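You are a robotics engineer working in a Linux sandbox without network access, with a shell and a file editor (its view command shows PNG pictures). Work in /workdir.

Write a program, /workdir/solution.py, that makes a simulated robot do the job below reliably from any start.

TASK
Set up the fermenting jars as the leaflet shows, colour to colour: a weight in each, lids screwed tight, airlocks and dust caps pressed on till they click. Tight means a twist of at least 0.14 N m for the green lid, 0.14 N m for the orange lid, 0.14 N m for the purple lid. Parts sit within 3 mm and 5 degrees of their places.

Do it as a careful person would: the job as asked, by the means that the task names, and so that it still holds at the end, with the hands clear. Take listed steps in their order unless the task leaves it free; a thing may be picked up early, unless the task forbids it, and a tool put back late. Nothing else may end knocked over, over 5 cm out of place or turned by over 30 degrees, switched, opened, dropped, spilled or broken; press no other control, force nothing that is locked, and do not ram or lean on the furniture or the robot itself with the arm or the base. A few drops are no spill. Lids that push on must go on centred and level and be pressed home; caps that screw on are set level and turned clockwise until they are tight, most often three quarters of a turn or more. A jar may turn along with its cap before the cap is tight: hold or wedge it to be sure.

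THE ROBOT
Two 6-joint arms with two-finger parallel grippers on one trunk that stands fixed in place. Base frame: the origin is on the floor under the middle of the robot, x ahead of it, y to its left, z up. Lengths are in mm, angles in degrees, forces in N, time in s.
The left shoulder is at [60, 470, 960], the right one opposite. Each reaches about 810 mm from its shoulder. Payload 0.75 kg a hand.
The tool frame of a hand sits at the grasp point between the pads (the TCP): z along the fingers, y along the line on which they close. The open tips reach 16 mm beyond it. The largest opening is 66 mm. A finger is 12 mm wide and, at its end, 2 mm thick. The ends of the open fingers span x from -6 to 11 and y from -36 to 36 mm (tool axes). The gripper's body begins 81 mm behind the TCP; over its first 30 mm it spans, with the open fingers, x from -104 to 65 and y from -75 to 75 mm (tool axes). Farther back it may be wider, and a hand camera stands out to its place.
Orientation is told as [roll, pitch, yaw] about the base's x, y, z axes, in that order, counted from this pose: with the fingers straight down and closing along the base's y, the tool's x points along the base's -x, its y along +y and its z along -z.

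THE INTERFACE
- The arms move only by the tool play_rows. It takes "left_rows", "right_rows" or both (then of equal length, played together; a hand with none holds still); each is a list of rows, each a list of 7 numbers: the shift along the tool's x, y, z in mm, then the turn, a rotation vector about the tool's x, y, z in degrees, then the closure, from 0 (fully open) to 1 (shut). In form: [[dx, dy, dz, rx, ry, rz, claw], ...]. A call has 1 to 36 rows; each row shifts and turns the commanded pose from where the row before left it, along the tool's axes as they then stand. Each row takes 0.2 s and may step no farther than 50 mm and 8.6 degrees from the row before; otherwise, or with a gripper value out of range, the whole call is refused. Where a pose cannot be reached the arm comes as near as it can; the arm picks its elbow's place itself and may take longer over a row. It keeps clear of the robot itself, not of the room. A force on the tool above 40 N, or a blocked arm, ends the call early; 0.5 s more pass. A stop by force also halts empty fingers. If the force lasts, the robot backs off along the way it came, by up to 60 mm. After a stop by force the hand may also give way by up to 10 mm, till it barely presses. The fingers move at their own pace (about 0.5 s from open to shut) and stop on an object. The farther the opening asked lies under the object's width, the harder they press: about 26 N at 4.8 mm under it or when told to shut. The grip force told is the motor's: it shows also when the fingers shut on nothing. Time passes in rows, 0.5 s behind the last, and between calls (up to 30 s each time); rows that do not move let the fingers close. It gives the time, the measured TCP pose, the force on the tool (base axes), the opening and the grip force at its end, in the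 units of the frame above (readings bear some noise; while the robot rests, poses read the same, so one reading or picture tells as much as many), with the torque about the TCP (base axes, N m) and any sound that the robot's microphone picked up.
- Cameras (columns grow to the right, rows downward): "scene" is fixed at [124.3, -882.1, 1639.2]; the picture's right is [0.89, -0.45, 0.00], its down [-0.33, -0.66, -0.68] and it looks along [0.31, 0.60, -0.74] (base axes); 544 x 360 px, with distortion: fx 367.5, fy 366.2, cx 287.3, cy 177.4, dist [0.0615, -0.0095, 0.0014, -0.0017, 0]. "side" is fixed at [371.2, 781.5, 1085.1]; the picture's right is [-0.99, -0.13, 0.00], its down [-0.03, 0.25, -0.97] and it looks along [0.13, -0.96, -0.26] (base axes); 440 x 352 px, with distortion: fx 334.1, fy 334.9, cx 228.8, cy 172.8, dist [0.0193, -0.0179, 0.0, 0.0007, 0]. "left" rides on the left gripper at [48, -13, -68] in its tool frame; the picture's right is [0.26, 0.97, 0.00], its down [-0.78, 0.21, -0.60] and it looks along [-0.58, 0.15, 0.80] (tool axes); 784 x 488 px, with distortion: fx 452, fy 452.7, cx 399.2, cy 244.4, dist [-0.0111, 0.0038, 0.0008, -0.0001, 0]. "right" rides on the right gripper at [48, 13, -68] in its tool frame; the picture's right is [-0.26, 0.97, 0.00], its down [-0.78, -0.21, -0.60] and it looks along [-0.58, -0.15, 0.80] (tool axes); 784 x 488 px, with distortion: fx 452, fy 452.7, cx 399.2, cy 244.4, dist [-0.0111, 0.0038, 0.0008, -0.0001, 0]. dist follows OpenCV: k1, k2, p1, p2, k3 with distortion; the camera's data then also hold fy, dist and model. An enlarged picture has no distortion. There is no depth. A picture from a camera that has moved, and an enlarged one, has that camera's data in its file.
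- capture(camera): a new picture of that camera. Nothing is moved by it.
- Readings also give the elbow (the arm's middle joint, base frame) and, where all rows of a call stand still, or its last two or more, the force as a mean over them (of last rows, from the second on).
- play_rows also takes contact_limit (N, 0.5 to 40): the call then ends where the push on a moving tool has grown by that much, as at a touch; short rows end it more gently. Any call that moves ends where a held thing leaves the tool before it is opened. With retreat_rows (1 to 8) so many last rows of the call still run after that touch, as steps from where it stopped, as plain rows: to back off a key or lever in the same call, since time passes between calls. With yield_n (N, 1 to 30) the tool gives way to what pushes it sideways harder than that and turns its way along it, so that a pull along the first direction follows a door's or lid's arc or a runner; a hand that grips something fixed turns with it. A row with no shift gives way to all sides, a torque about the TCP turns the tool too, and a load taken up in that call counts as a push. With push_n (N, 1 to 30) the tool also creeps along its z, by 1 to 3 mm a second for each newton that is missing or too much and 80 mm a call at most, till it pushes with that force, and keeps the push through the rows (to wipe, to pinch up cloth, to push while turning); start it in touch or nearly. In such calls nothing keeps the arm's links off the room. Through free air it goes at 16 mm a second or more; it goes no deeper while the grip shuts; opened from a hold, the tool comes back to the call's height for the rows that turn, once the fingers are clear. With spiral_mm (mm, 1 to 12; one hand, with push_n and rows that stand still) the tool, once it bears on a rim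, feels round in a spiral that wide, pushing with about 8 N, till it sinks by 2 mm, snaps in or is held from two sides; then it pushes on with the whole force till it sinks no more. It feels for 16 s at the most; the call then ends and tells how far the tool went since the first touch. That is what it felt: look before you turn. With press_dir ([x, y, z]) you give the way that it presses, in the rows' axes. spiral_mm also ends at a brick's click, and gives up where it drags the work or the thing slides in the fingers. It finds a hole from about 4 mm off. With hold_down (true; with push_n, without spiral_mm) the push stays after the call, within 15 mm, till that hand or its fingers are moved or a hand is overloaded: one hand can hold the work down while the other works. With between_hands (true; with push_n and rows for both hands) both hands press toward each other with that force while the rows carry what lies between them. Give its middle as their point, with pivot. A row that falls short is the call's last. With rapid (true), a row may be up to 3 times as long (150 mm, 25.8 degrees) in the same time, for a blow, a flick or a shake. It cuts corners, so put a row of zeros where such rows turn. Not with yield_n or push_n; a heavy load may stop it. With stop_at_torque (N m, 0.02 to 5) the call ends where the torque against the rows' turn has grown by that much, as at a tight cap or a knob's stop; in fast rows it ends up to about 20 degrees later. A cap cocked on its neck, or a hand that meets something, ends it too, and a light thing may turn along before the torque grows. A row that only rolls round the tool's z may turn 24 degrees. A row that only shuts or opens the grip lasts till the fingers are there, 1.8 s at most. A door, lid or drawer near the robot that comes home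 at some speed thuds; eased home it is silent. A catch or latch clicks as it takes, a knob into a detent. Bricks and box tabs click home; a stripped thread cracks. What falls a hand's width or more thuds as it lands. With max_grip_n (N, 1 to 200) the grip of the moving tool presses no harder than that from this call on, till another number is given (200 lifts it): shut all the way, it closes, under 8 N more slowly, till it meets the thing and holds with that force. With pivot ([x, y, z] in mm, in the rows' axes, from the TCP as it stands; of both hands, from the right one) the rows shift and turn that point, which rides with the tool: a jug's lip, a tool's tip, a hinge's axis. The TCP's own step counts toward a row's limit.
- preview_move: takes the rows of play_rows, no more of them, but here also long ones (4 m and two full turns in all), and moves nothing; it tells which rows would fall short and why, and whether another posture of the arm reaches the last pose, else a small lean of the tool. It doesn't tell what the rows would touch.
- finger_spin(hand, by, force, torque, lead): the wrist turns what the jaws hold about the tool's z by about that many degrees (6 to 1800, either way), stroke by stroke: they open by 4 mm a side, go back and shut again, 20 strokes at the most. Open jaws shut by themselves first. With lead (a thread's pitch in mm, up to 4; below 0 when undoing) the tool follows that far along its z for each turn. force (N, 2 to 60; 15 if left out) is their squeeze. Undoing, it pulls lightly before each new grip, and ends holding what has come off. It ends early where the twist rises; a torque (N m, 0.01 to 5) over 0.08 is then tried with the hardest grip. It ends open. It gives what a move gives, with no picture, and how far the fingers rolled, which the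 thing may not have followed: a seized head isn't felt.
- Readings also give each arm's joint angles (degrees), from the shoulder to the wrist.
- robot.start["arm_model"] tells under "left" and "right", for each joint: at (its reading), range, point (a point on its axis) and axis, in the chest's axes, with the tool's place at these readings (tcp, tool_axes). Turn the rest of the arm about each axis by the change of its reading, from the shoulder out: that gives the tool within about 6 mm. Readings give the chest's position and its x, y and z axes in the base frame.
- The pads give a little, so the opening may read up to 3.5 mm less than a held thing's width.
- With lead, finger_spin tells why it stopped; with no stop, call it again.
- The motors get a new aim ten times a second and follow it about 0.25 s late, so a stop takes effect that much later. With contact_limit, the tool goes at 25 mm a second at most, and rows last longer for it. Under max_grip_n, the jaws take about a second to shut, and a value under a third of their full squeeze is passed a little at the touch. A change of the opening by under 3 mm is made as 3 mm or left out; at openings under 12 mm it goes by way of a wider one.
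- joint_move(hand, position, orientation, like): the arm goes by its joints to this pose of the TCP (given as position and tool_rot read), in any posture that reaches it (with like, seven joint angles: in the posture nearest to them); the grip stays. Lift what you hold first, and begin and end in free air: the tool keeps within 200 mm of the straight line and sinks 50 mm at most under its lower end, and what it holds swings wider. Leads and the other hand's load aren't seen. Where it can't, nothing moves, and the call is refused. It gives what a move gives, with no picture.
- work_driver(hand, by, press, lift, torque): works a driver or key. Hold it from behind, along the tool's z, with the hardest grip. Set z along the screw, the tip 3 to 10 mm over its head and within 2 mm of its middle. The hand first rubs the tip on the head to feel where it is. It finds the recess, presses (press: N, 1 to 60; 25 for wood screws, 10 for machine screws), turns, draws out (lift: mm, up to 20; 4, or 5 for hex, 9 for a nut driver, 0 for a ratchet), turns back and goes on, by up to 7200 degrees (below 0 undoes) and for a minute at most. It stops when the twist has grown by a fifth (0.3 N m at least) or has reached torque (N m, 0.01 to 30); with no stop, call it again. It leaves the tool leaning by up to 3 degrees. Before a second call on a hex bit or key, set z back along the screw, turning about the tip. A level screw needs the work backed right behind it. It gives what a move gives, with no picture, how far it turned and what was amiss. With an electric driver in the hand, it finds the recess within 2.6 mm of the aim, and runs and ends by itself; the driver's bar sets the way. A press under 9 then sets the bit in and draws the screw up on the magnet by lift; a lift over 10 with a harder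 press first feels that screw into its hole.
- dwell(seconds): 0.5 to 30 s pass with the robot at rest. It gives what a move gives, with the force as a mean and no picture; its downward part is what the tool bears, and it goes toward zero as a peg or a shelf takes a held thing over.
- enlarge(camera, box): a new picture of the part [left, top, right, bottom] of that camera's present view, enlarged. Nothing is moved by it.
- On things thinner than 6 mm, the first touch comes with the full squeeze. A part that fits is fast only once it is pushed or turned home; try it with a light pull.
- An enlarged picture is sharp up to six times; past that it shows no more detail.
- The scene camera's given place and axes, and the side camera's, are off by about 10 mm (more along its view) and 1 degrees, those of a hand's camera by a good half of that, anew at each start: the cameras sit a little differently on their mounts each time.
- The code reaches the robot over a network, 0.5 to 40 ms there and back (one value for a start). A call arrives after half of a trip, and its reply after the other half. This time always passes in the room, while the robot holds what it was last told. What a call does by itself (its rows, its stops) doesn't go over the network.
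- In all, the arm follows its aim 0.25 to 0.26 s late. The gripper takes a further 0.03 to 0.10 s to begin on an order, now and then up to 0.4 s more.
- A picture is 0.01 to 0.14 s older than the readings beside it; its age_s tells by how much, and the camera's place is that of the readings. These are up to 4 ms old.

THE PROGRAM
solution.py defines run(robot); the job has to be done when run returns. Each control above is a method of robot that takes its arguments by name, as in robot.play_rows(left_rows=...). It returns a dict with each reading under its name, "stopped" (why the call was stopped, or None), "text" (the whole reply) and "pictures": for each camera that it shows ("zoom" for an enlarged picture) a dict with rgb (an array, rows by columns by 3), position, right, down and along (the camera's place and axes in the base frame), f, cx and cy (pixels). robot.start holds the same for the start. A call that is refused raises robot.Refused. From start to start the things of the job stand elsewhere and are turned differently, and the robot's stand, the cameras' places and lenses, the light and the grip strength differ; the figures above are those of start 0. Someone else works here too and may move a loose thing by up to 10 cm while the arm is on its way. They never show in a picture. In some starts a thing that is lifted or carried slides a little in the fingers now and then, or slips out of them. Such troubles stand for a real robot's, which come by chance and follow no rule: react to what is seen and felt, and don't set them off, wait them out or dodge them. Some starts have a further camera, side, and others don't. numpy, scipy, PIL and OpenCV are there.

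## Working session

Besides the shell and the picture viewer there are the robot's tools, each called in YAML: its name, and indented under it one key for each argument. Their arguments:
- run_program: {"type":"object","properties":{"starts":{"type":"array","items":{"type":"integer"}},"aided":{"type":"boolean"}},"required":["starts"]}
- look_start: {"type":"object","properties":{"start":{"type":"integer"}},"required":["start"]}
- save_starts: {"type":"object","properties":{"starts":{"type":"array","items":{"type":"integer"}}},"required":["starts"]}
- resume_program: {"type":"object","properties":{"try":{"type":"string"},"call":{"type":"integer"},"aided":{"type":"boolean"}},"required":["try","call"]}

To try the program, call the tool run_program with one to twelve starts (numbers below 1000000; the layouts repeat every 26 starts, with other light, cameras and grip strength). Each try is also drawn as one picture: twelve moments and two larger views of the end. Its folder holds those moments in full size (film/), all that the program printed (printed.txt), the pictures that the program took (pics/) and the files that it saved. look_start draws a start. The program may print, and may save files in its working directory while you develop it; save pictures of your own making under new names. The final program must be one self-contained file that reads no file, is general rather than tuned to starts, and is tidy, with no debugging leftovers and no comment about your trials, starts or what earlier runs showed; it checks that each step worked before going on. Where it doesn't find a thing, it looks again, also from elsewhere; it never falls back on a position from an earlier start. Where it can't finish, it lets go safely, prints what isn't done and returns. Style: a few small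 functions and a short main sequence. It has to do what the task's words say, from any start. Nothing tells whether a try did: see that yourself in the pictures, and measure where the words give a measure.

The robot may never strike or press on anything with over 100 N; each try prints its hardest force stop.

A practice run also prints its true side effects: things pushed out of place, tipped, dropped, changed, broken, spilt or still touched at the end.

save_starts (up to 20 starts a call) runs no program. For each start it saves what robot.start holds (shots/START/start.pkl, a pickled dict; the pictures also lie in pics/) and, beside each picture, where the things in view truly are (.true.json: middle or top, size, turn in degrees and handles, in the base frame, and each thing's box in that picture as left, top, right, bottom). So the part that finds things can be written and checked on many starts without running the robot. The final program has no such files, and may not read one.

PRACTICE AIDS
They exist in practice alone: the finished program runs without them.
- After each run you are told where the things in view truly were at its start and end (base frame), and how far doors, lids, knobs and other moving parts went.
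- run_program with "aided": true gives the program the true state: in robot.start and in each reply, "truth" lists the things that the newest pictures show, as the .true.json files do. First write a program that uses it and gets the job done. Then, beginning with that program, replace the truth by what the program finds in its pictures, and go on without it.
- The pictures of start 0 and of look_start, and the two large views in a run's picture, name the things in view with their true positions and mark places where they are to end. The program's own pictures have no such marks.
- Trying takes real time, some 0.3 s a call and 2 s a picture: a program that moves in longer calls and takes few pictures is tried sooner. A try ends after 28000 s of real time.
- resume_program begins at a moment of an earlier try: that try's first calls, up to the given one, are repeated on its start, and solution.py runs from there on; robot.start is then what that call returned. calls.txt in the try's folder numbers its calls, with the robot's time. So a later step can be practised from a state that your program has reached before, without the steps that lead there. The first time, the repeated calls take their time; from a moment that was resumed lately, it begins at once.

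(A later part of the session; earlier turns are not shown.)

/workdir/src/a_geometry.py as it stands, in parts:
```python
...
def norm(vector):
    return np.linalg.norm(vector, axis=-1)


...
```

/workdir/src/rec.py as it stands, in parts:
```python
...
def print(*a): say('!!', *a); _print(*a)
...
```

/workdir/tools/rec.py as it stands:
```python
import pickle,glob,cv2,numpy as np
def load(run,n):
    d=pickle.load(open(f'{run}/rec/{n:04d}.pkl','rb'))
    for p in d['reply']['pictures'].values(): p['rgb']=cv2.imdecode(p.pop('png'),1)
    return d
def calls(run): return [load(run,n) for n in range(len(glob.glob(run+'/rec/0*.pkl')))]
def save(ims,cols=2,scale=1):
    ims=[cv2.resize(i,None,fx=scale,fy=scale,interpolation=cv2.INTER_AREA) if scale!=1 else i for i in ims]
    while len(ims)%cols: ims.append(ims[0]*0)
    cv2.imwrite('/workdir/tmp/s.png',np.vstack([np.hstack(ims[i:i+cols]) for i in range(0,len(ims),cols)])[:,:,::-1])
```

```bash
cd /workdir && cat src/f_steps.py src/g_main.py
```

```text
# ---------------------------------------------------------------- planning

WORK_PLACE = upright([368, -80, TABLE], -90)   # of the holder: both arms reach all its wells there
PAD = np.array([0, 0, 10.0])                   # the middle of the pads in the tool frame
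ANY_TILT = (0, 15, 30, 40)
AMPLE = 11                                     # spare room beyond which more is no better
HOLDER_HOLDS = [((0, -39.3, 0), 180, 16), ((47.5, 0, 0), 90, 33), ((-47.5, 0, 0), 90, 33)]   # place, azimuth, width


@dataclass
class Way:
    """How a thing gets somewhere: the arm, its poses for taking it and for setting it, and a score."""
    arm: Arm
    take: np.ndarray
    put: np.ndarray
    score: float = 0.0


def hand_on(kind, foot, azimuth, tilt):
    """The tool pose for holding a thing; an airlock that is barely in reach is held higher up."""
    axes, height = attitude(azimuth, tilt), kind.grip_z + (kind is AIRLOCK) * max(0, tilt - 40)
    return frame(foot + UP * height - axes @ PAD, axes)


def standoff(kind, pose):
    """The pose from which the hand goes straight along its fingers to hold a thing."""
    return backed(pose, min((kind.height - kind.grip_z + 22) / -pose[2, 2], 66))


def spare_room(arm, kind, pose, blocks):
    """What a hand that goes to this pose and lifts from there has to spare, to the blocks and to straight joints."""
    q, before = arm.joints(pose, reach=596), standoff(kind, pose)
    if q is None or arm.joints(raised(pose, 45), reach=599) is None or arm.joints(before, reach=596) is None:
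        return -np.inf
    return min(clearance([pose, (pose + before) / 2, before], kind.opening, blocks) - 5, q[2] - 27, q[4] - 11, AMPLE)


def best_hold(arm, kind, foot, tilt, blocks):
    """The score and the pose of the roomiest hold on a thing that stands at foot."""
    best = (-np.inf, None)
    for turn in sorted(range(-60, 61, 10) if tilt > 15 else range(-160, 161, 20), key=abs):
        if AMPLE - abs(turn) / 30 > best[0]:
            pose = hand_on(kind, foot, arm.bearing(foot) + turn, tilt)
            room = spare_room(arm, kind, pose, blocks)
            if room > 0 and room - abs(turn) / 30 > best[0]:
                best = (room - abs(turn) / 30, pose)
    return best


def plan(bench, part, goal, tilts, onto=None):
    """The best way to bring the part's foot to the goal, or None."""
    ends = (part.at, bench.blocks(part, part.on)), (goal, bench.blocks(part, onto))
    for arm in bench.arms_for(part.kind):
        best = Way(arm, None, None, -np.inf)
        for rank, tilt in enumerate(tilts):
            if AMPLE - rank > best.score:
                (first, take), (second, put) = (best_hold(arm, part.kind, foot, tilt, blocks) for foot, blocks in ends)
                best = max(best, Way(arm, take, put, min(first, second) - rank), key=lambda way: way.score)
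        if best.take is not None:
            return best
    return None


def plan_fitting(bench, part):
    return plan(bench, part, part.seat, part.kind.tilts, part.target)


def usable(bench, part, foot):
    """Whether a part at foot leaves the work place free and can be taken in its turn, with the jars standing there."""
    kind = part.kind
    holder = Block(WORK_PLACE, HOLDER_HALF, 0, TABLE + HOLDER.height)
    jars = Block(WORK_PLACE, (WELL_PITCH, 0), JAR.radius, max(kind.home_z + kind.height, JAR.home_z + JAR.height))
    blocks = bench.fixtures + [holder, jars] + [footprint(other) for other in bench.parts if other.kind.home_z > kind.home_z]
    return holder.distance(foot) > kind.radius + 12 and any(
        best_hold(arm, kind, foot, tilt, blocks)[0] > 3 and best_hold(arm, kind, part.seat_at(WORK_PLACE), tilt, [])[0] > 3
        for arm in bench.arms_for(kind) for tilt in kind.tilts)


def plan_parking(bench, part):
    """A way to the nearest free spot from which the part can be fitted, or None."""
    spots = np.array([(x, y, TABLE) for x, y in product(range(320, 621, 20), range(-510, 331, 20))])
    spots = spots[np.min([block.distance(spots) for block in bench.blocks(part)], 0) > part.kind.radius + 25]
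    ways = (plan(bench, part, spot, ANY_TILT)
            for spot in sorted(spots, key=lambda spot: norm(spot - part.at)) if usable(bench, part, spot))
    return next(filter(None, islice(ways, 20)), None)


def plan_bringing(bench, holder):
    """A way to carry the holder by the wood around its middle well."""
    for (point, azimuth, width), arm, tilt in product(HOLDER_HOLDS, bench.arms_for(HOLDER), HOLDER.tilts):
        hold = hand_on(HOLDER, np.array(point), azimuth, tilt)
        ends = [place @ hold for place in (holder.pose, WORK_PLACE)]
        HOLDER.width, HOLDER.opening = width, width + 18
        if all(spare_room(arm, HOLDER, pose, bench.blocks(holder)) > 3 for pose in ends):
            return Way(arm, *ends)
    return None


# ---------------------------------------------------------------- handling

IN_HAND = np.array([3, 0.5, 3, 1, 4, 1e-3])
SEATED = np.array([5, 5, 3, 1, 1, 1e-3])
TIGHT = 0.27   # N m as read: the twist asked for, the wrist's friction and a margin


def check_grip(arm):
    if arm.gap < 4:
        raise Trouble(f"the {arm.held} isn't in the fingers")


def reachable(arm, poses):
    """The first of the poses that the arm can take."""
    for pose in poses:
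        if arm.joints(pose) is not None:
            return pose
    raise Trouble(f"the {arm.side} arm doesn't reach")


def clear_of(arm, kind, pose):
    """The standoff, or as much of it as the arm reaches."""
    return reachable(arm, np.linspace(standoff(kind, pose), pose, 9)[:5])


def grasp(bench, arm, thing, pose, roll=None):
    """Goes to a thing along the fingers and closes them on it."""
    before = clear_of(arm, thing.kind, pose)
    if roll is not None or norm(difference(arm.pose, before)) > 8 or abs(arm.gap - thing.kind.opening) > 3:
        arm.opening = thing.kind.opening
        bench.go(arm, arm.joints(before, roll))
    arm.settle(before, pose[:3, 1:2].T, within=1.5)
    arm.move(pose, step=8)
    arm.settle(pose, np.eye(3), within=2.5)
    if norm((arm.pose - pose)[:3, 3]) > 6:
        raise Trouble(f"the fingers are held up on their way to the {thing}")
    arm.grip(0)
    if abs(arm.gap - thing.kind.width) > 4.5:
        arm.grip(thing.kind.opening)
        raise Trouble(f"the fingers don't hold the {thing} as they should")
    arm.held, arm.took, thing.origin = thing, pose, replace(thing)
    across = arm.pose[:3, 1]
    centred = upright(thing.at + across * (across @ (arm.pose[:3, 3] - thing.at)), np.degrees(np.arctan2(-across[0], across[1])))
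    thing.put(thing.pose if thing.kind is HOLDER else centred, arm)


def take(bench, thing, planner):
    """Looks where the thing is now, takes it in the way that the planner gives, and lifts it."""
    for _ in range(4):
        way, before = planner(bench, thing), thing.pose
        if way is None:
            raise Trouble(f"there is no way to take the {thing}")
        way.arm.opening = thing.kind.opening
        bench.locate(way.arm, thing, standoff(thing.kind, way.take))
        if norm(difference(thing.pose, before)) < 5:
            pose = thing.pose @ inv(before) @ way.take
            grasp(bench, way.arm, thing, pose)
            way.arm.load = thing.kind.weight
            way.arm.move(reachable(way.arm, [raised(pose, by) for by in (40, 30)]), step=8)
            check_grip(way.arm)
            return way
    raise Trouble(f"the {thing} isn't seen at one place")


def holding(arm, pose, foot, headroom):
    """The tool pose, turned about as the given one, at which the held thing stands at foot, as upright as can be."""
    lean = np.degrees(np.cross((pose @ arm.held.local)[:3, 2], UP))
    turns = [rot(lean * part) @ pose[:3, :3] for part in (1, 0.7, 0.4, 0)]
    return raised(reachable(arm, [frame(foot + UP * headroom - axes @ arm.held.local[:3, 3], axes) for axes in turns]), -headroom)


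def measure_held(arm):
    """Corrects from a picture how the thing lies in the fingers, where it may have slid down."""
    check_grip(arm)
    view, thing = View(arm), arm.held
    matches = [view.fit(thing, raised(thing.pose, -slid), IN_HAND, reaches=(12, 8, 5, 3, 2)) for slid in (0, 5, 10)]
    best = max(matches, key=lambda match: match.quality + 0.1 * (match is matches[0]))
    if best.quality > GOOD:
        thing.put(best.pose, arm)


def lower(bench, arm, pose, foot, travel):
    """Lowers the held thing into its seat at foot, trying round about if it catches; gives the tool pose for the seat."""
    thing = arm.held
    bench.go(arm, arm.joints(reachable(arm, [raised(pose, travel + by) for by in (18, 14, 10)])))
    for n in range(15):
        if n % 5 == 0:
            measure_held(arm)
            pose = holding(arm, pose, foot, travel + 12)
        aim = shifted(pose, rot(UP * 137.5 * n)[0] * min(n, 1.3 + n / 7))
        arm.move(raised(aim, travel + 4), step=8)
        arm.settle(raised(aim, travel + 4))
        arm.move(raised(aim, max(travel - 9, 0)), step=4)
        if thing.at[2] - foot[2] < max(travel - 5, 4):
            pose, arm.load = frame([*arm.pose[:2, 3], pose[2, 3]], pose[:3, :3]), 0
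            arm.move(pose, step=5, force=-UP)
            check_grip(arm)
            return pose
        arm.move(raised(aim, travel + 6), step=8)
    raise Trouble(f"the {thing} doesn't go in")


def press(arm, pose):
    """Presses the held part, harder and harder, till it clicks."""
    for force in (6, 11, 16, 22, 27, 32):
        if "snap" not in arm.heard:
            arm.move(raised(pose, max(0, arm.pose[2, 3] - pose[2, 3] - 2)), force=-force * UP)
    if "snap" not in arm.heard:
        raise Trouble(f"the {arm.held} didn't click")


def release(arm, on):
    """Takes the push off, lets the held thing go where it stands and draws the hand back."""
    thing, arm.load = arm.held, 0
    arm.follow([arm.q], rest=1)
    thing.put(upright([*thing.at[:2], thing.kind.home_z if on else thing.kind.rest_z], yaw_of(thing.pose)), on)
    arm.held = None
    arm.grip(thing.kind.opening)
    arm.move(clear_of(arm, thing.kind, arm.pose), step=12)


def stroke(bench, arm, lid, height):
    """Turns the lid, which is so far from home, by most of a turn or till it is tight; tells whether it is.

    Pressing down keeps the jar from turning along.
    """
    def joints(rise, roll):
        return np.r_[arm.joints(reachable(arm, [hand_on(LID, np.r_[lid.seat[:2], LID.home_z + rise], 0, 0)]))[:5], roll]

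    q, hard = joints(height, -165), 0
    grasp(bench, arm, lid, arm.tool(q), q)
    while q[5] < 160 and hard < 2:
        q = joints(max(apply(arm.pose, PAD)[2] - LID.grip_z - LID.home_z - 0.3, -1), q[5] + 30)
        arm.follow([q], force=-(18 if height < 4 else 12) * UP)
        hard += arm.twist > TIGHT
    release(arm, lid.target)
    return hard >= 2


def screw(bench, lid):
    if not any(stroke(bench, bench.arms[1], lid, height) for height in (7, 3, 1, 1)):
        raise Trouble(f"the {lid} doesn't get tight")


def shove(arm, poses):
    """Pushes through the poses, making up for the arm's give with more force."""
    force = np.zeros(3)
    for pose in poses:
        arm.move(pose, force=force)
        levers = arm.jacobian(arm.q)[:2]
        give = levers / np.degrees(STIFFNESS) @ levers.T * 1000   # mm per N
        force[:2] += 0.5 * np.linalg.solve(give, (pose - arm.pose)[:2, 3])
        force *= 20 / max(norm(force), 20)
    arm.follow([arm.q])


def push(bench, way, turn):
    """Pushes the holder along one of its axes with the tips of the open fingers, and turns it evenly as it goes."""
    holder, ahead = bench.holder, way / norm(way)
    places = [holder.pose @ upright(rot(UP * turn * part / 2) @ way * part, turn * part)
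              for part in np.linspace(0, 1, int(norm(way) / 12) + 2)]
    for arm, tilt in product(bench.arms_for(HOLDER), (45, 50, 40)):
        hand = frame(UP * 29 - ahead * (np.abs(ahead[:2]) @ HOLDER_HALF + 13), attitude(np.angle(ahead @ (1, 1j, 0), deg=True), tilt))
        poses = [holder.pose @ shifted(hand, -8 * ahead)] + [place @ hand for place in places]
        if all(arm.joints(pose, reach=596) is not None for pose in poses) and clearance(poses, WIDEST, bench.fixtures) > 0:
            arm.opening = WIDEST
            bench.go(arm, arm.joints(raised(poses[0], 30)))
            arm.move(poses[0], step=8)
            shove(arm, poses[1:])
            holder.put(places[-1], None)
            return arm.move(backed(arm.pose, 25), step=12)
    raise Trouble("the holder can't be pushed on")


# ---------------------------------------------------------------- the steps of the job

def park(bench, part):
    way = take(bench, part, plan_parking)
    lower(bench, way.arm, way.put, np.r_[apply(way.put, PAD)[:2], TABLE], 0)
    release(way.arm, None)


def clear_work_place(bench):
    for part in bench.parts:
        if norm(part.at - WORK_PLACE[:3, 3]) < 320 and not usable(bench, part, part.at):
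            park(bench, part)


def bring_holder(bench):
    holder = bench.holder
    arm = take(bench, holder, plan_bringing).arm
    if bench.holder_place is None:
        bench.holder_place = holder.origin.pose
    start, end = (raised(place, 50) for place in (holder.origin.pose, WORK_PLACE))
    detours = [nudged(start, difference(end, start) * part - [0, aside, 0, 0, 0, 0])
               for aside in range(0, 121, 20) for part in (0.5, 0.3, 0.15)]
    routes = [[place @ inv(holder.local) for place in (start, via, end)] for via in detours]
    swept = lambda route: [nudged(a, difference(b, a) * part) for a, b in zip(route, route[1:]) for part in np.linspace(0, 1, 9)]
    room = lambda route: min(clearance(swept(route), arm.gap, bench.blocks(holder), holder), 15)
    for pose in max(routes, key=room):
        arm.move(pose, step=12)
        check_grip(arm)
    arm.move(WORK_PLACE @ inv(holder.local), step=6)
    release(arm, None)
    bench.locate(arm, holder, arm.pose)


def set_in_place(bench, part):
    """Takes the part, lowers it into its seat and presses it home if it is one that clicks."""
    if plan_fitting(bench, part) is None:
        park(bench, part)
    way = plan_fitting(bench, part)
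    if way is None:
        raise Trouble(f"there is no way to fit the {part}")
    way.arm.opening = WIDEST
    bench.locate(way.arm, part.target, standoff(part.kind, way.put))
    way = take(bench, part, plan_fitting)
    way.arm.heard = ""
    pose = lower(bench, way.arm, way.put, part.seat, part.kind.travel)
    try:
        if part.kind in (AIRLOCK, CAP):
            press(way.arm, pose)
    finally:
        release(way.arm, part.target)


def fit_one(bench, kind):
    """Fits the next part of this kind that can be got at, and checks that it is seated."""
    left = [part for part in bench.parts if part.kind is kind and not part.done]
    part = next((part for part in left if part.seated or plan_fitting(bench, part)), left[0])
    if not (part.seated and kind is LID):
        set_in_place(bench, part)
    if kind is LID:
        screw(bench, part)
    if kind in (JAR, WEIGHT, LID):
        bench.locate(bench.busy, part, bench.busy.pose, sigma=SEATED)
        if part.at[2] > max(part.seat[2], kind.home_z) + 3.5 or norm((part.at - part.seat)[:2]) > 6:
            raise Trouble(f"the {part} isn't seated")
    part.done = True


def slide_back(bench):
    """Pushes the holder back to its place: first lengthwise, then ahead in stages."""
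    for _ in range(8):
        bench.locate(bench.busy or bench.arms[1], bench.holder)
        rest = inv(bench.holder.pose) @ bench.holder_place
        ahead, turn = rest[1, 3], yaw_of(rest)
        aside = rest[0, 3] + ahead * np.tan(np.radians(turn / 2))
        if abs(aside) > 18:
            push(bench, np.array([aside, 0, 0]), 0)
        elif ahead > 12:
            stage = ahead / np.ceil(ahead / 100)
            push(bench, np.array([0, stage, 0]), np.clip(turn * stage / ahead, -stage / 6, stage / 6))
        else:
            return
    raise Trouble("the holder is not back in its place")


def put_back(bench, arm):
    """Puts the held thing where it was taken, or else straight down."""
    origin = arm.held.origin
    try:
        lower(bench, arm, arm.took, origin.at, 15)
    except Trouble:
        arm.load, height = 0, np.inf
        while arm.pose[2, 3] < height - 3:
            height = arm.pose[2, 3]
            arm.move(raised(arm.pose, -7), step=4)
    release(arm, origin.on)


def recover(bench):
    """Gets the working arm clear and in step again, with empty fingers."""
    arm = bench.busy or bench.arms[0]
    thing = arm.held
    if thing and arm.gap < 4:
        thing.put(upright([*thing.at[:2], thing.kind.rest_z], yaw_of(thing.pose)), None)
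        arm.held, arm.load, arm.opening = None, 0, thing.kind.opening
    elif thing and thing.kind is LID and thing.origin.seated:
        release(arm, thing.target)
    with suppress(Trouble):
        arm.rise(60)
    arm.jump(arm.q)
    if arm.held:
        put_back(bench, arm)


def attempt(bench, step, *arguments):
    """Does a step, starting it afresh a few times if it goes wrong."""
    for tries_left in (3, 2, 1, 0):
        try:
            return step(bench, *arguments)
        except Trouble as trouble:
            print(f"{step.__name__}: {trouble}")
            with suppress(Trouble):
                recover(bench)
            if not tries_left:
                raise


def run(robot):
    bench = Bench(robot)
    try:
        attempt(bench, Bench.survey)
        attempt(bench, clear_work_place)
        attempt(bench, bring_holder)
        for part in bench.parts:
            attempt(bench, fit_one, part.kind)
        attempt(bench, slide_back)
    except Trouble:
        print("Not done:", ", ".join([str(part) for part in bench.parts if not part.done] + ["holder back in its place"]))
    with suppress(Trouble):
        attempt(bench, Bench.withdraw)
```

```bash
cd /workdir && cat src/rec.py mk.sh tools/lg.sh tools/offl.py
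```

```text
# ---- development recorder (not part of the final program)
import pickle as _pk, os as _os, time as _time, traceback as _tb
np.set_printoptions(precision=1, suppress=True, linewidth=220)
T0 = _time.time()
def say(*a):
    with open('log.txt', 'a') as f: f.write(' '.join(map(str, a)) + '\n')
class Recorder:
    def __init__(s, robot, n=0):
        s.robot, s.start, s.Refused, s.n, s.truth, s.time = robot, robot.start, robot.Refused, n, {}, 0
        _os.makedirs('rec', exist_ok=True); s.keep('start', {}, robot.start)
    def keep(s, name, k, r):
        s.last = r; s.time = r.get('time', s.time); pics = {c: {a: b for a, b in p.items() if a != 'rgb'} for c, p in (r.get('pictures') or {}).items()}
        if name in ('capture', 'start'):
            for c, p in (r.get('pictures') or {}).items(): pics[c]['png'] = cv2.imencode('.png', p['rgb'], [16, 1])[1]
        else: pics = {}
        _pk.dump(dict(name=name, args=k, reply={**r, 'pictures': pics}, state=state(B[0]) if B and name == 'capture' else None), open(f'rec/{s.n:04d}.pkl', 'wb')); s.n += 1
    def __getattr__(s, name):
        def call(**k):
            r = getattr(s.robot, name)(**k); s.keep(name, k, r); return r
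        return call
MOVES = []; B = []; G = [np.eye(4)]
def state(b):
    al = [b.holder] + b.parts + b.arms; ix = lambda o: None if o is None else next(i for i, a in enumerate(al) if a is o)
    return dict(things=[(t.local, ix(t.on), t.done) for t in al[:16]], busy=ix(b.busy), place=b.holder_place, fix=[(f.pose, f.half, f.radius, f.top) for f in b.fixtures], G=G[0],
                arms=[dict({k: v for k, v in vars(a).items() if k not in ('robot', 'held', 'optics')}, held=ix(a.held)) for a in b.arms])
def restore(b, d):
    al = [b.holder] + b.parts + b.arms; ob = lambda i: None if i is None else al[i]
    for t, (l, on, done) in zip(al, d['things']): t.local, t.on, t.done = l, ob(on), done
    for t in al[:16]:
        if t.seated: t.on.bears.append(t)
    for a, v in zip(b.arms, d['arms']): vars(a).update(v); a.held = ob(v['held'])
    b.busy, b.holder_place, b.fixtures, G[0] = ob(d['busy']), d['place'], [Block(*f) for f in d['fix']], d['G']
def true_of(thing, r):
    food = {'green': 'cabbage', 'orange': 'carrot', 'purple': 'beetroot'}
    name = {HOLDER: 'jar holder', WEIGHT: 'pickle weight', JAR: f'{food.get(thing.colour)} jar'}.get(thing.kind, str(thing))
    c = [t for t in r.get('truth') or [] if t['name'] == name]
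    if not c: return None
    t = min(c, key=lambda t: norm(np.array(t['centre']) - thing.at)); return np.array(t['centre'], float), t
def vs_truth(thing, r):
    t = true_of(thing, r)
    if t is None: return ''
    return f"ERR{apply(G[0] @ thing.pose, UP * thing.kind.height / 2) - t[0]} tilt{t[1]['tilt']}" + (f" yaw{yaw_of(G[0] @ thing.pose) - t[1]['yaw']:.1f}" if thing.kind is HOLDER else '')
def _logged(method):
    inner = getattr(Arm, method)
    def outer(s, *a, **k):
        q0, n0 = s.q, s.robot.n
        try: return inner(s, *a, **k)
        finally:
          if s.robot.n > n0:
            r = s.robot.last; e = ''
            if method == 'follow':
                F = (a[1:2] or [k.get('force', (0, 0, 0))])[0]
                e = f'e{difference(s.pose, s.tool(a[0][-1]))} n{len(a[0])}' + (f' f{np.array(F)}' if np.any(F) else '')
                MOVES.append(dict(n=s.robot.n - 1, side=s.side, q0=q0, path=np.array(a[0]), q=s.q, cmd=s.command, load=s.load, force=F, held=s.held is not None))
            extra = [l for l in r['text'].split('\n') if not l.startswith(('left_', 'right_', 'time', 'chest', 'left joints', 'right joints'))]
            say(f"  #{s.robot.n - 1} {s.robot.time:.0f}s {s.side[0]} {method} p{s.pose[:3, 3]}", e, f"F{np.round(r[s.side + '_contact_force']).astype(int)[2]} Mz{s.twist} g{s.gap}", r['stopped'] or '', extra or '')
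    setattr(Arm, method, outer)
for _m in ('follow', 'grip'): _logged(_m)
LASTFIT = [None]; _fit = View.fit
def _f(s, *a, **k): LASTFIT[:] = [_fit(s, *a, **k), *LASTFIT[:2]]; return LASTFIT[0]
View.fit = _f
_measure = Bench.measure
def _m2(b, view, thing, *a, **k):
    at = thing.at; ok = _measure(b, view, thing, *a, **k); rb = view.arm.robot
    say(f" #{rb.n - 1} SEE {thing} q{LASTFIT[0].quality:.2f} at{thing.at} d{thing.at - at}", vs_truth(thing, rb.last), '' if ok else 'NOT SEEN'); return ok
Bench.measure = _m2
_mh = measure_held
def measure_held(arm):
    t = arm.held; p = t.pose; _mh(arm); rb = arm.robot
    say(f" #{rb.n - 1} HELD {t} q{'/'.join(f'{m.quality:.2f}' for m in LASTFIT[::-1])} d{difference(t.pose, p)}", vs_truth(t, rb.last), '| target', vs_truth(t.target, rb.last) if t.target else '')
_find = find
def find(thing, views, others):
    ok = _find(thing, views, others); say(f" FIND {thing} in {len(views)}:", thing.at if ok else 'no'); return ok
_cal = calibrate
TRUE = {}; _vi = View.__init__
def _vi2(s, arm, rgb=None):
    _vi(s, arm, rgb); s.reply = arm.robot.last
View.__init__ = _vi2
def calibrate(arms, things, views):
    t0 = _time.time(); _cal(arms, things, views); say(f'calibrated in {_time.time() - t0:.0f}s', [a.errors for a in arms])
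    r = dict(truth=[t for v in views for t in v.reply.get('truth') or []]); K = [t for t in things if t.local is not None and true_of(t, r)]
    if K:
        P = np.array([t.at[:2] @ (1, 1j) for t in K]); Q = np.array([true_of(t, r)[0][:2] @ (1, 1j) for t in K]); ok = abs(P - Q) < 20; P, Q = P[ok], Q[ok]
        z = np.vdot(P - P.mean(), Q - Q.mean()); z /= abs(z); t = Q.mean() - z * P.mean(); G[0] = upright([t.real, t.imag, 0], np.angle(z, deg=True))
        say('gauge', G[0][:2, 3], round(yaw_of(G[0]), 2), [f"{t.colour[0]}{t.kind.name[0]}:{norm((apply(G[0], t.at) - true_of(t, r)[0])[:2]):.1f}" for t in K])
_attempt = attempt; _print = print
def print(*a): say('!!', *a); _print(*a)
def attempt(bench, step, *a):
    rb = bench.arms[0].robot
    say(f"== {step.__name__} {a[0].name if a else ''} call {rb.n - 1} t{rb.time:.0f} real{_time.time() - T0:.0f}")
    _pk.dump(state(bench), open(f'rec/state{rb.n - 1:04d}.pkl', 'wb')); _pk.dump(MOVES, open('moves.pkl', 'wb'))
    return _attempt(bench, step, *a)
_init = Bench.__init__
def _init2(b, robot): _init(b, robot); B[:] = [b]
Bench.__init__ = _init2
_run = run
def run(robot):
    try:
        if RESUME is None: return _run(Recorder(robot))
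        folder, n = RESUME; start = _pk.load(open(f'/workdir/runs/{folder}/rec/0000.pkl', 'rb'))['reply'] if _os.path.exists(f'/workdir/runs/{folder}/rec/0000.pkl') else None
        for p in start['pictures'].values(): p['rgb'] = cv2.imdecode(p.pop('png'), 1)
        rb = Recorder(robot, n); rb.start = start; bench = Bench(rb); restore(bench, _pk.load(open(f'/workdir/runs/{folder}/rec/state{n:04d}.pkl', 'rb')))
        if bench.holder_place is None:
            attempt(bench, clear_work_place); attempt(bench, bring_holder)
        for part in [p for p in bench.parts if not p.done][:STEPS]: attempt(bench, fit_one, part.kind)
        if all(p.done for p in bench.parts): attempt(bench, slide_back)
        bench.withdraw()
    except Exception:
        say(_tb.format_exc()); raise
    finally:
        say(f'end real{_time.time() - T0:.0f} cpu{_time.process_time():.0f}'); _pk.dump(MOVES, open('moves.pkl', 'wb'))
#!/bin/bash
# ./mk.sh final | dev [folder call [steps]]
cd /workdir; cat src/[a-g]_*.py > solution.py
if [ "$1" != final ]; then
  if [ -n "$2" ]; then echo "RESUME, STEPS = ('$2', $3), ${4:-99}" >> solution.py; else echo "RESUME = None" >> solution.py; fi
  cat src/rec.py >> solution.py
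fi
python3 -m py_compile solution.py && wc -l solution.py
# lg.sh RUN START FROM TO : compact log
awk -v a=$3 -v b=$4 '{ if (match($0,/#[0-9]+/)) n=substr($0,RSTART+1,RLENGTH-1)+0; if (n>=a && n<=b) print }' /workdir/runs/$1_start$2/log.txt | sed -E 's/ +/ /g; s/\[ /[/g; s/ \]/]/g; s/ follow//; s/(e\[[^ ]+ [^ ]+ [^ ]+) [^]]*\]/\1]/; s/-0\. /0 /g; s/\. / /g; s/ tilt0//g' | cut -c1-${5:-170}
import sys,types,time; sys.path.insert(0,'/workdir/tools')
from rec import *
import os
SRC=os.environ.get('SRC','a_geometry b_arm c_things d_vision e_bench f_steps').split()
exec(compile(''.join(open(f'/workdir/src/{n}.py').read() for n in SRC),'solution','exec'))
np.set_printoptions(precision=2,suppress=True,linewidth=220)
KINDS={'holder':HOLDER,'jar':JAR,'weight':WEIGHT,'lid':LID,'airlock':AIRLOCK,'cap':CAP}
def true_thing(t):
    n=t['name'].split(); col={'cabbage':'green','carrot':'orange','beetroot':'purple','pickle':'white','jar':'wood'}.get(n[0],n[0])
    return Thing(KINDS[n[-1]],col,None,upright([*t['centre'][:2],t['foot_top_z'][0]],t['yaw']))
def replay(run,upto=None):
    n=len(glob.glob(run+'/rec/0*.pkl')); rb=types.SimpleNamespace(start=load(run,0)['reply']); arms=[Arm(rb,'left'),Arm(rb,'right')]; views=[]
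    for i in range(1,min(n,upto or n)):
        c=load(run,i); r=c['reply']
        if c['name']=='capture':
            rb.capture=lambda camera:r; v=View(arms[c['args']['camera']=='right']); v.truth=[true_thing(t) for t in r.get('truth',[])]; v.n=i; views.append(v)
        elif 'left_position' in r:
            for a in arms: a.read(r)
    return arms,views
def draw(im,view,thing,pose,others=(),col=(255,0,0)):
    E,_=view.visible(thing,pose,others)
    if len(E):
        for p in view.project(pose,E)[0]: cv2.circle(im,tuple(np.int32(p*16)),18,col,-1,cv2.LINE_AA,4)
def scene(run,n):
    """view, things and arms as they were at capture n (needs SRC with e_bench)"""
    rb=types.SimpleNamespace(start=load(run,0)['reply']); b=Bench(rb); c=load(run,n); d=c['state']
    al=[b.holder]+b.parts+b.arms; ob=lambda i:None if i is None else al[i]
    for t,(l,on,done) in zip(al,d['things']): t.local,t.on,t.done=l,ob(on),done
    for t in al[:16]:
        if t.seated: t.on.bears.append(t)
    for a,v in zip(b.arms,d['arms']): vars(a).update(v); a.held=ob(v['held'])
    b.fixtures=[Block(*f) for f in d['fix']]; b.holder_place=d['place']
    arm=b.arms[c['args']['camera']=='right']; v=View(arm,c['reply']['pictures'][arm.side]['rgb']); v.raw=c['reply']['pictures'][arm.side]['rgb']; v.truth=c['reply'].get('truth'); v.G=d['G']
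    return b,arm,v
def show_fit(v,thing,m,zoom=2,size=(392,244)):
    im=cv2.resize(v.raw,None,fx=zoom,fy=zoom,interpolation=cv2.INTER_CUBIC)
    if m.points is None: return cv2.resize(v.raw,size)
    P=v.pixels(inv(v.pose)@m.pose,m.points); bad=np.abs(v.misfit(inv(v.pose)@m.pose,m))>1.3
    for p,e,w,b in zip(P,m.pixels,m.weights,bad):
        cv2.circle(im,tuple(np.int32((p+.5)*zoom*16-8)),22,(255,0,0) if b else (0,0,255) if w<=.1 else (0,200,0),-1,cv2.LINE_AA,4)
    lo,hi=P.min(0),P.max(0); c=(lo+hi)/2*zoom; r=max((hi-lo)[0]/size[0],(hi-lo)[1]/size[1])*zoom*1.3
    im=cv2.warpAffine(im,np.array([[1/r,0,size[0]/2-c[0]/r],[0,1/r,size[1]/2-c[1]/r]]),size,flags=cv2.INTER_AREA)
    cv2.putText(im,f'{thing.colour} {thing.kind.name} q{m.quality:.2f}',(5,14),0,0.45,(255,255,0),1); return im
```

```bash
cd /workdir && for s in 60 55 74 71 69; do echo "#### $s"; grep -n '^==\|^!!\|^end' runs/024_start$s/log.txt | cut -c1-120 | grep -v 'fit_one' ; done; ls runs/024_start60
```

```text
#### 60
1:== survey  call 0 t0 real0
29:== clear_work_place  call 52 t80 real302
71:== bring_holder  call 101 t193 real468
157:!! bring_holder: the holder is nowhere to be seen
229:!! bring_holder: the holder is nowhere to be seen
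301:!! bring_holder: the holder is nowhere to be seen
373:!! bring_holder: the holder is nowhere to be seen
375:!! Not done: purple jar, orange jar, green jar, weight for the green jar, weight for the orange jar, weight for the 
376:== withdraw  call 563 t1122 real1771
378:end real1775 cpu253
#### 55
1:== survey  call 0 t0 real0
29:== clear_work_place  call 52 t82 real309
73:== bring_holder  call 103 t191 real445
749:!! Not done: orange dust cap, green dust cap, holder back in its place
750:== withdraw  call 862 t1501 real2427
752:end real2434 cpu102
#### 74
1:== survey  call 0 t0 real0
29:== clear_work_place  call 52 t80 real314
56:== bring_holder  call 82 t157 real427
661:== slide_back  call 756 t1325 real2236
721:== withdraw  call 826 t1452 real2419
723:end real2422 cpu102
#### 71
1:== survey  call 0 t0 real0
29:== clear_work_place  call 52 t81 real326
61:== bring_holder  call 89 t175 real430
492:== slide_back  call 589 t1141 real1858
547:== withdraw  call 654 t1264 real2003
549:end real2007 cpu97
#### 69
1:== survey  call 0 t0 real0
29:== clear_work_place  call 52 t81 real327
71:== bring_holder  call 101 t184 real447
481:== slide_back  call 576 t1084 real1798
543:== withdraw  call 648 t1213 real1959
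545:end real1963 cpu102
calls.txt
film
film.png
log.txt
moves.pkl
pics
printed.txt
rec
solution.py
```

```bash
cd /workdir && sed -n 27,100p runs/024_start60/log.txt | sed -E 's/ +/ /g; s/\[ /[/g; s/ \]/]/g; s/ follow//; s/(e\[[^ ]+ [^ ]+ [^ ]+) [^]]*\]/\1]/' | cut -c1-200
```

```text
calibrated in 180s [array([0.1, -0. , -0.5, 0.1, 0.4, -3.4, -0.7, 3.1, -2.7, 0.2, -0.1, -0. , 0.4, 0.1, -0.4, -0. , 0.5, 0.1]), array([-0.4, 0.6, -0.1, 2. , 0.4, -2.1, 0.8, -2.9, -2. , 0.5, -0.6, -0. 
gauge [0.1 -2.1] 0.04 ['oh:0.1', 'pj:0.4', 'oj:1.0', 'gj:1.1', 'gl:1.5', 'ol:0.3', 'pl:1.4', 'ga:0.7', 'oa:0.7', 'pa:1.0', 'pd:0.6', 'od:1.0', 'gd:0.7', 'ww:0.2', 'ww:0.8', 'ww:0.4']
== clear_work_place call 52 t80 real302
 #53 114s l p[300.7 330.5 1019.6] e[0.7 0.5 -0.4] n14 F2 Mz0.13 g66.0 
 #55 120s r p[458.1 -37.7 798.1] e[-0.3 1. 0.4] n22 F2 Mz0.07 g22.8 
 #57 SEE weight for the purple jar q1.00 at[465. -30.6 740.7] d[-0.3 0.5 0.7] ERR[0.1 0.6 0.7] tilt0 
 #58 123s r p[463.2 -31.7 770.1] e[-0.1 0.8 0.7] n5 F2 Mz-0.09 g22.8 
 #59 124s r grip p[464.7 -30.3 770.5] F2 Mz-0.13 g13.4 
 #60 127s r p[463.4 -30.8 810.4] e[0.1 1.7 1.] n7 F-4 Mz0.12 g13.4 
 #61 131s r p[457.9 -271.9 786.5] e[0.2 -0.7 -0.1] n18 F3 Mz0.0 g13.4 
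 #63 HELD weight for the purple jar q0.86/0.79/0.22 d[2.1 1. 1.3 1.3 -3. 0.] ERR[1.5 -0.4 0.9] tilt0 | target ERR[-0. 0.4 0.] tilt0
 #64 134s r p[458.8 -270.4 772.5] e[-0.7 -0. -0.] n2 F2 Mz-0.03 g13.4 
 #65 135s r p[460.3 -270.5 769.7] e[0.9 -0.1 1.2] n2 F4 Mz0.0 g13.4 
 #66 136s r p[461.3 -269.7 769.7] e[1. 0.8 1.2] n1 f[-0. -0. -1.] F6 Mz-0.05 g13.4 
 #67 137s r p[461.4 -269.7 769.8] e[0.1 -0. 0.1] n1 F0 Mz0.01 g13.4 
 #68 138s r grip p[461.5 -269.9 769.9] F-1 Mz-0.03 g23.5 
 #69 140s r p[456.1 -272.9 799.6] e[0.4 -0. 0.7] n4 F-4 Mz-0.03 g23.5 
 #70 142s r p[355. -253.8 800.5] e[-2.2 -0.4 0.5] n6 F3 Mz0.04 g66.0 
 #72 SEE purple lid q1.00 at[358.1 -252.3 740.1] d[0.9 1.2 0.1] ERR[1.3 -0.2 0.1] tilt0 
 #73 146s r p[358.2 -253.1 760.1] e[0.1 -0.8 -0.] n8 F2 Mz-0.02 g66.0 
 #74 147s r grip p[359.6 -251.9 760.] F4 Mz-0.05 g58.1 
 #75 150s r p[358.6 -252.5 800.1] e[0.5 -0.3 -0.1] n8 F-5 Mz0.1 g58.1 
 #76 151s r p[359.8 -290.3 777.9] e[-0.2 -0.3 -0.1] n4 F2 Mz-0.04 g58.1 
 #78 HELD purple lid q0.98/0.98/0.97 d[1.4 0.7 0. 0.2 -0.3 0.] ERR[0.7 -0.5 0.3] tilt0 | target ERR[-0. 0.4 0.] tilt0
 #79 154s r p[359.5 -290.2 763.2] e[-0.5 -0.3 -0.7] n2 F3 Mz-0.01 g58.1 
 #80 155s r p[359.3 -289.9 759.8] e[-0.7 -0. -0.] n1 F4 Mz0.17 g58.1 
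 #81 156s r p[359.6 -289.7 759.7] e[0.3 0.3 -0.1] n1 f[-0. -0. -1.] F1 Mz0.16 g58.1 
 #82 157s r p[359.3 -289.6 759.7] e[-0.3 0. 0.] n1 F0 Mz-0.03 g58.1 
 #83 158s r grip p[360.2 -289.9 760.1] F-1 Mz0.03 g66.0 
 #84 160s r p[360.7 -289.7 800.2] e[0.4 0.2 0.1] n5 F-4 Mz-0.02 g66.0 
 #85 167s r p[330.6 -450.3 1000.4] e[0.6 -0.3 0.4] n12 F-5 Mz-0.08 g66.0 
 #87 174s l p[342.2 -54.2 789.5] e[-0.7 0. -0.2] n23 F2 Mz0.02 g58.1 
 #89 SEE orange dust cap q1.00 at[346.9 -64.4 740.] d[-0.8 -1.3 0.] ERR[-1. -0.3 0.] tilt0 
 #90 176s l p[346.4 -61.7 762.6] e[0.7 0.5 1.] n5 F2 Mz-0.09 g58.1 
 #91 178s l grip p[347. -62.8 762.1] F3 Mz0.01 g37.7 
 #92 180s l p[346.5 -61.4 800.7] e[0.8 0.7 -1.] n7 F-5 Mz0.08 g37.7 
 #93 184s l p[338.7 112.2 780.2] e[0.3 0.1 0.5] n16 F3 Mz-0.07 g37.7 
 #95 HELD orange dust cap q0.94/0.94/0.91 d[0.3 -0.5 0. 0.6 0.4 0.] ERR[-0. -1.6 -0.] tilt0 | target ERR[-0.7 0.1 -0.] tilt0
 #96 187s l p[339.2 111.2 766.1] e[0.5 -0.6 0.1] n2 F3 Mz-0.07 g37.7 
 #97 188s l p[339. 111.3 762.4] e[0.3 -0.5 0.4] n2 F3 Mz0.07 g37.7 
 #98 189s l p[338.1 111.5 761.9] e[-0.9 0.2 -0.1] n1 f[-0. -0. -1.] F2 Mz0.02 g37.7 
 #99 190s l p[338.2 111.7 761.8] e[0.1 0.2 -0.1] n1 F-2 Mz0.0 g37.7 
 #100 191s l grip p[338.3 111.9 761.9] F0 Mz0.0 g57.6 
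 #101 193s l p[333.7 117.5 790.5] e[0.1 -0.5 0.6] n4 F-4 Mz-0.04 g57.6 
== bring_holder call 101 t193 real468
 #102 197s l p[300.8 330.5 1019.2] e[0.8 0.5 -0.8] n15 F1 Mz0.02 g57.6 
 #104 203s r p[526.3 -178.6 813.7] e[-0.5 -0.1 1.] n21 F2 Mz0.03 g34.1 
 #106 SEE holder q0.95 at[565. -142.2 741.] d[-0.7 0.9 0.7] ERR[-0.8 1. 1.] tilt0 yaw-0.1 
 #107 206s r p[523.1 -168.3 799.7] e[-3. 0.5 -1.6] n3 F3 Mz0.01 g34.1 
 #109 208s r p[527.2 -168.4 802.8] e[1. 0.4 1.5] n1 F0 Mz0.07 g34.1 
 #110 210s r p[525.5 -148.1 772.3] e[-0.3 0.5 0.1] n7 F3 Mz0.05 g34.1 
 #111 211s r grip p[525.9 -148. 772.3] F3 Mz0.02 g16.3 
 #112 214s r p[528.2 -148. 818.7] e[2.4 0.5 6.5] n7 F-9 Mz0.02 g16.3 
 #113 216s r p[526.1 -148. 826.3] e[0.1 -0. 4.] n1 F-9 Mz-0.01 g16.3 
 #114 219s r p[427.6 -115.6 825.6] e[0.2 1. 3.8] n12 F-8 Mz0.07 g16.3 
 #115 222s r p[329.4 -84.4 824.1] e[0.6 0.8 2.8] n12 F-9 Mz0.15 g16.3 
 #116 226s r p[330.6 -79.6 784.5] e[1.8 5.6 13.3] n12 F18 Mz0.11 g16.3 
 #117 227s r p[331. -79. 785.3] e[0.4 0.6 0.8] n1 F2 Mz-0.11 g16.3 
 #118 228s r grip p[330.9 -79.8 785.1] F0 Mz0.02 g34.3 
 #119 230s r p[330.8 -100.5 814.2] e[0.2 0.3 0.1] n4 F-4 Mz-0.07 g34.3 
 #120 232s r p[331.6 -117.8 838.] e[1.1 0.3 -0.5] n2 F-4 Mz-0.02 g34.3 
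 #122 SEE holder q0.15 at[370.6 -72.8 740.] d[0. 0. 0.] ERR[-1.2 1.3 -15.] tilt6 yaw0.7 NOT SEEN
 FIND holder in 1: no
 #123 240s r p[357.7 -88.6 847.3] e[-0.1 0.5 0.1] n18 F2 Mz0.07 g34.3 
 #125 SEE holder q0.15 at[370.6 -72.8 740.] d[0. 0. 0.] ERR[-1.2 1.3 -15.] tilt6 yaw0.7 NOT SEEN
 FIND holder in 1: no
 #126 246s r p[355.9 -92.5 899.5] e[0.7 0. -0.5] n7 F0 Mz0.06 g34.3 
 #128 SEE holder q0.14 at[370.6 -72.8 740.] d[0. 0. 0.] ERR[-1.2 1.3 -15.] tilt6 yaw0.7 NOT SEEN
 FIND holder in 1: no
 #129 253s r p[276.2 -193.5 967.4] e[0.6 0.8 -0.5] n14 F1 Mz-0.05 g66.0 
 FIND holder in 1: no
 FIND holder in 1: no
 #133 264s r p[328.2 -451. 999.2] e[-1.8 -1. -0.9] n19 F0 Mz-0.04 g66.0 
 #135 268s l p[284.8 181.1 966.3] e[-0.3 -0.5 -1.5] n9 F2 Mz0.01 g65.8 
```

View /workdir/runs/024_start60/film.png

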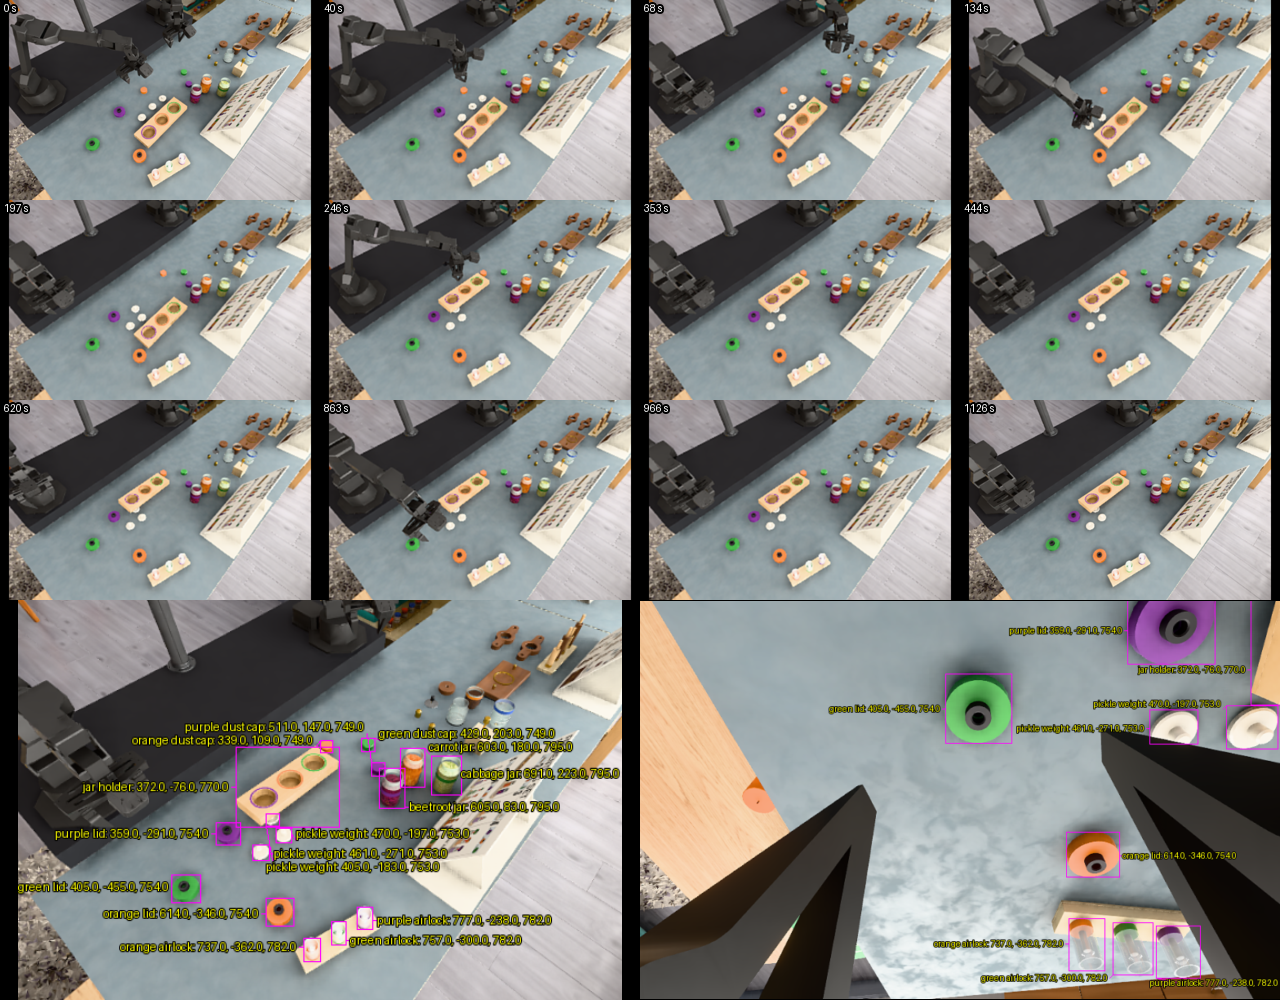

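```bash
cd /workdir && cat tools/rec.py; cat > tools/moved.py <<'E'
import sys,glob,pickle,numpy as np
# moved.py RUN : when did things' true places change
run=sys.argv[1]; last={}
for f in sorted(glob.glob(f'/workdir/runs/{run}/rec/0*.pkl')):
    c=pickle.load(open(f,'rb')); r=c['reply']
    for t in r.get('truth') or []:
        k=t.get('id',t['name']); p=np.array(t['centre'])
        if t['name']=='pickle weight':
            ks=[k for k in last if str(k).startswith('w')]
            near=[k for k in ks if np.linalg.norm(last[k][0]-p)<8]
            if not near: k='w%d'%len(ks); print(f[-8:-4],c['name'],'new weight place',p); last[k]=(p,f)
            continue
        if k in last and np.linalg.norm(last[k][0]-p)>6: print(f[-8:-4],c['name'],k,last[k][0],'(at',last[k][1][-8:-4],') ->',p,t['tilt'])
        last[k]=(p,f)
    if int(f[-8:-4])>int(sys.argv[2]): break
E
python3 tools/moved.py 024_start60 125
```

```text
import pickle,glob,cv2,numpy as np
def load(run,n):
    d=pickle.load(open(f'{run}/rec/{n:04d}.pkl','rb'))
    for p in d['reply']['pictures'].values(): p['rgb']=cv2.imdecode(p.pop('png'),1)
    return d
def calls(run): return [load(run,n) for n in range(len(glob.glob(run+'/rec/0*.pkl')))]
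def save(ims,cols=2,scale=1):
    ims=[cv2.resize(i,None,fx=scale,fy=scale,interpolation=cv2.INTER_AREA) if scale!=1 else i for i in ims]
    while len(ims)%cols: ims.append(ims[0]*0)
    cv2.imwrite('/workdir/tmp/s.png',np.vstack([np.hstack(ims[i:i+cols]) for i in range(0,len(ims),cols)])[:,:,::-1])
0000 start new weight place [465. -33. 753.]
0000 start new weight place [ 461. -110.  753.]
0000 start new weight place [ 470. -197.  753.]
0055 play_rows new weight place [ 404. -183.  753.]
0060 play_rows new weight place [465. -32. 793.]
0061 play_rows new weight place [ 458. -273.  770.]
0064 play_rows new weight place [ 459. -272.  756.]
0075 play_rows purple lid [ 359. -254.  754.] (at 0074 ) -> [ 358. -254.  794.] 0
0076 play_rows purple lid [ 358. -254.  794.] (at 0075 ) -> [ 359. -292.  772.] 0
0079 play_rows purple lid [ 359. -292.  772.] (at 0078 ) -> [ 359. -292.  757.] 0
0092 play_rows orange dust cap [349. -66. 749.] (at 0091 ) -> [349. -65. 788.] 0
0093 play_rows orange dust cap [349. -65. 788.] (at 0092 ) -> [340. 110. 767.] 0
0096 play_rows orange dust cap [340. 111. 767.] (at 0095 ) -> [340. 109. 753.] 0
0112 play_rows jar holder [ 566. -145.  755.] (at 0111 ) -> [ 569. -145.  801.] 1
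0113 play_rows jar holder [ 569. -145.  801.] (at 0112 ) -> [ 567. -144.  809.] 0
0114 play_rows jar holder [ 567. -144.  809.] (at 0113 ) -> [ 468. -112.  808.] 0
0115 play_rows jar holder [ 468. -112.  808.] (at 0114 ) -> [370. -81. 807.] 0
0116 play_rows jar holder [370. -81. 807.] (at 0115 ) -> [372. -77. 770.] 6
```

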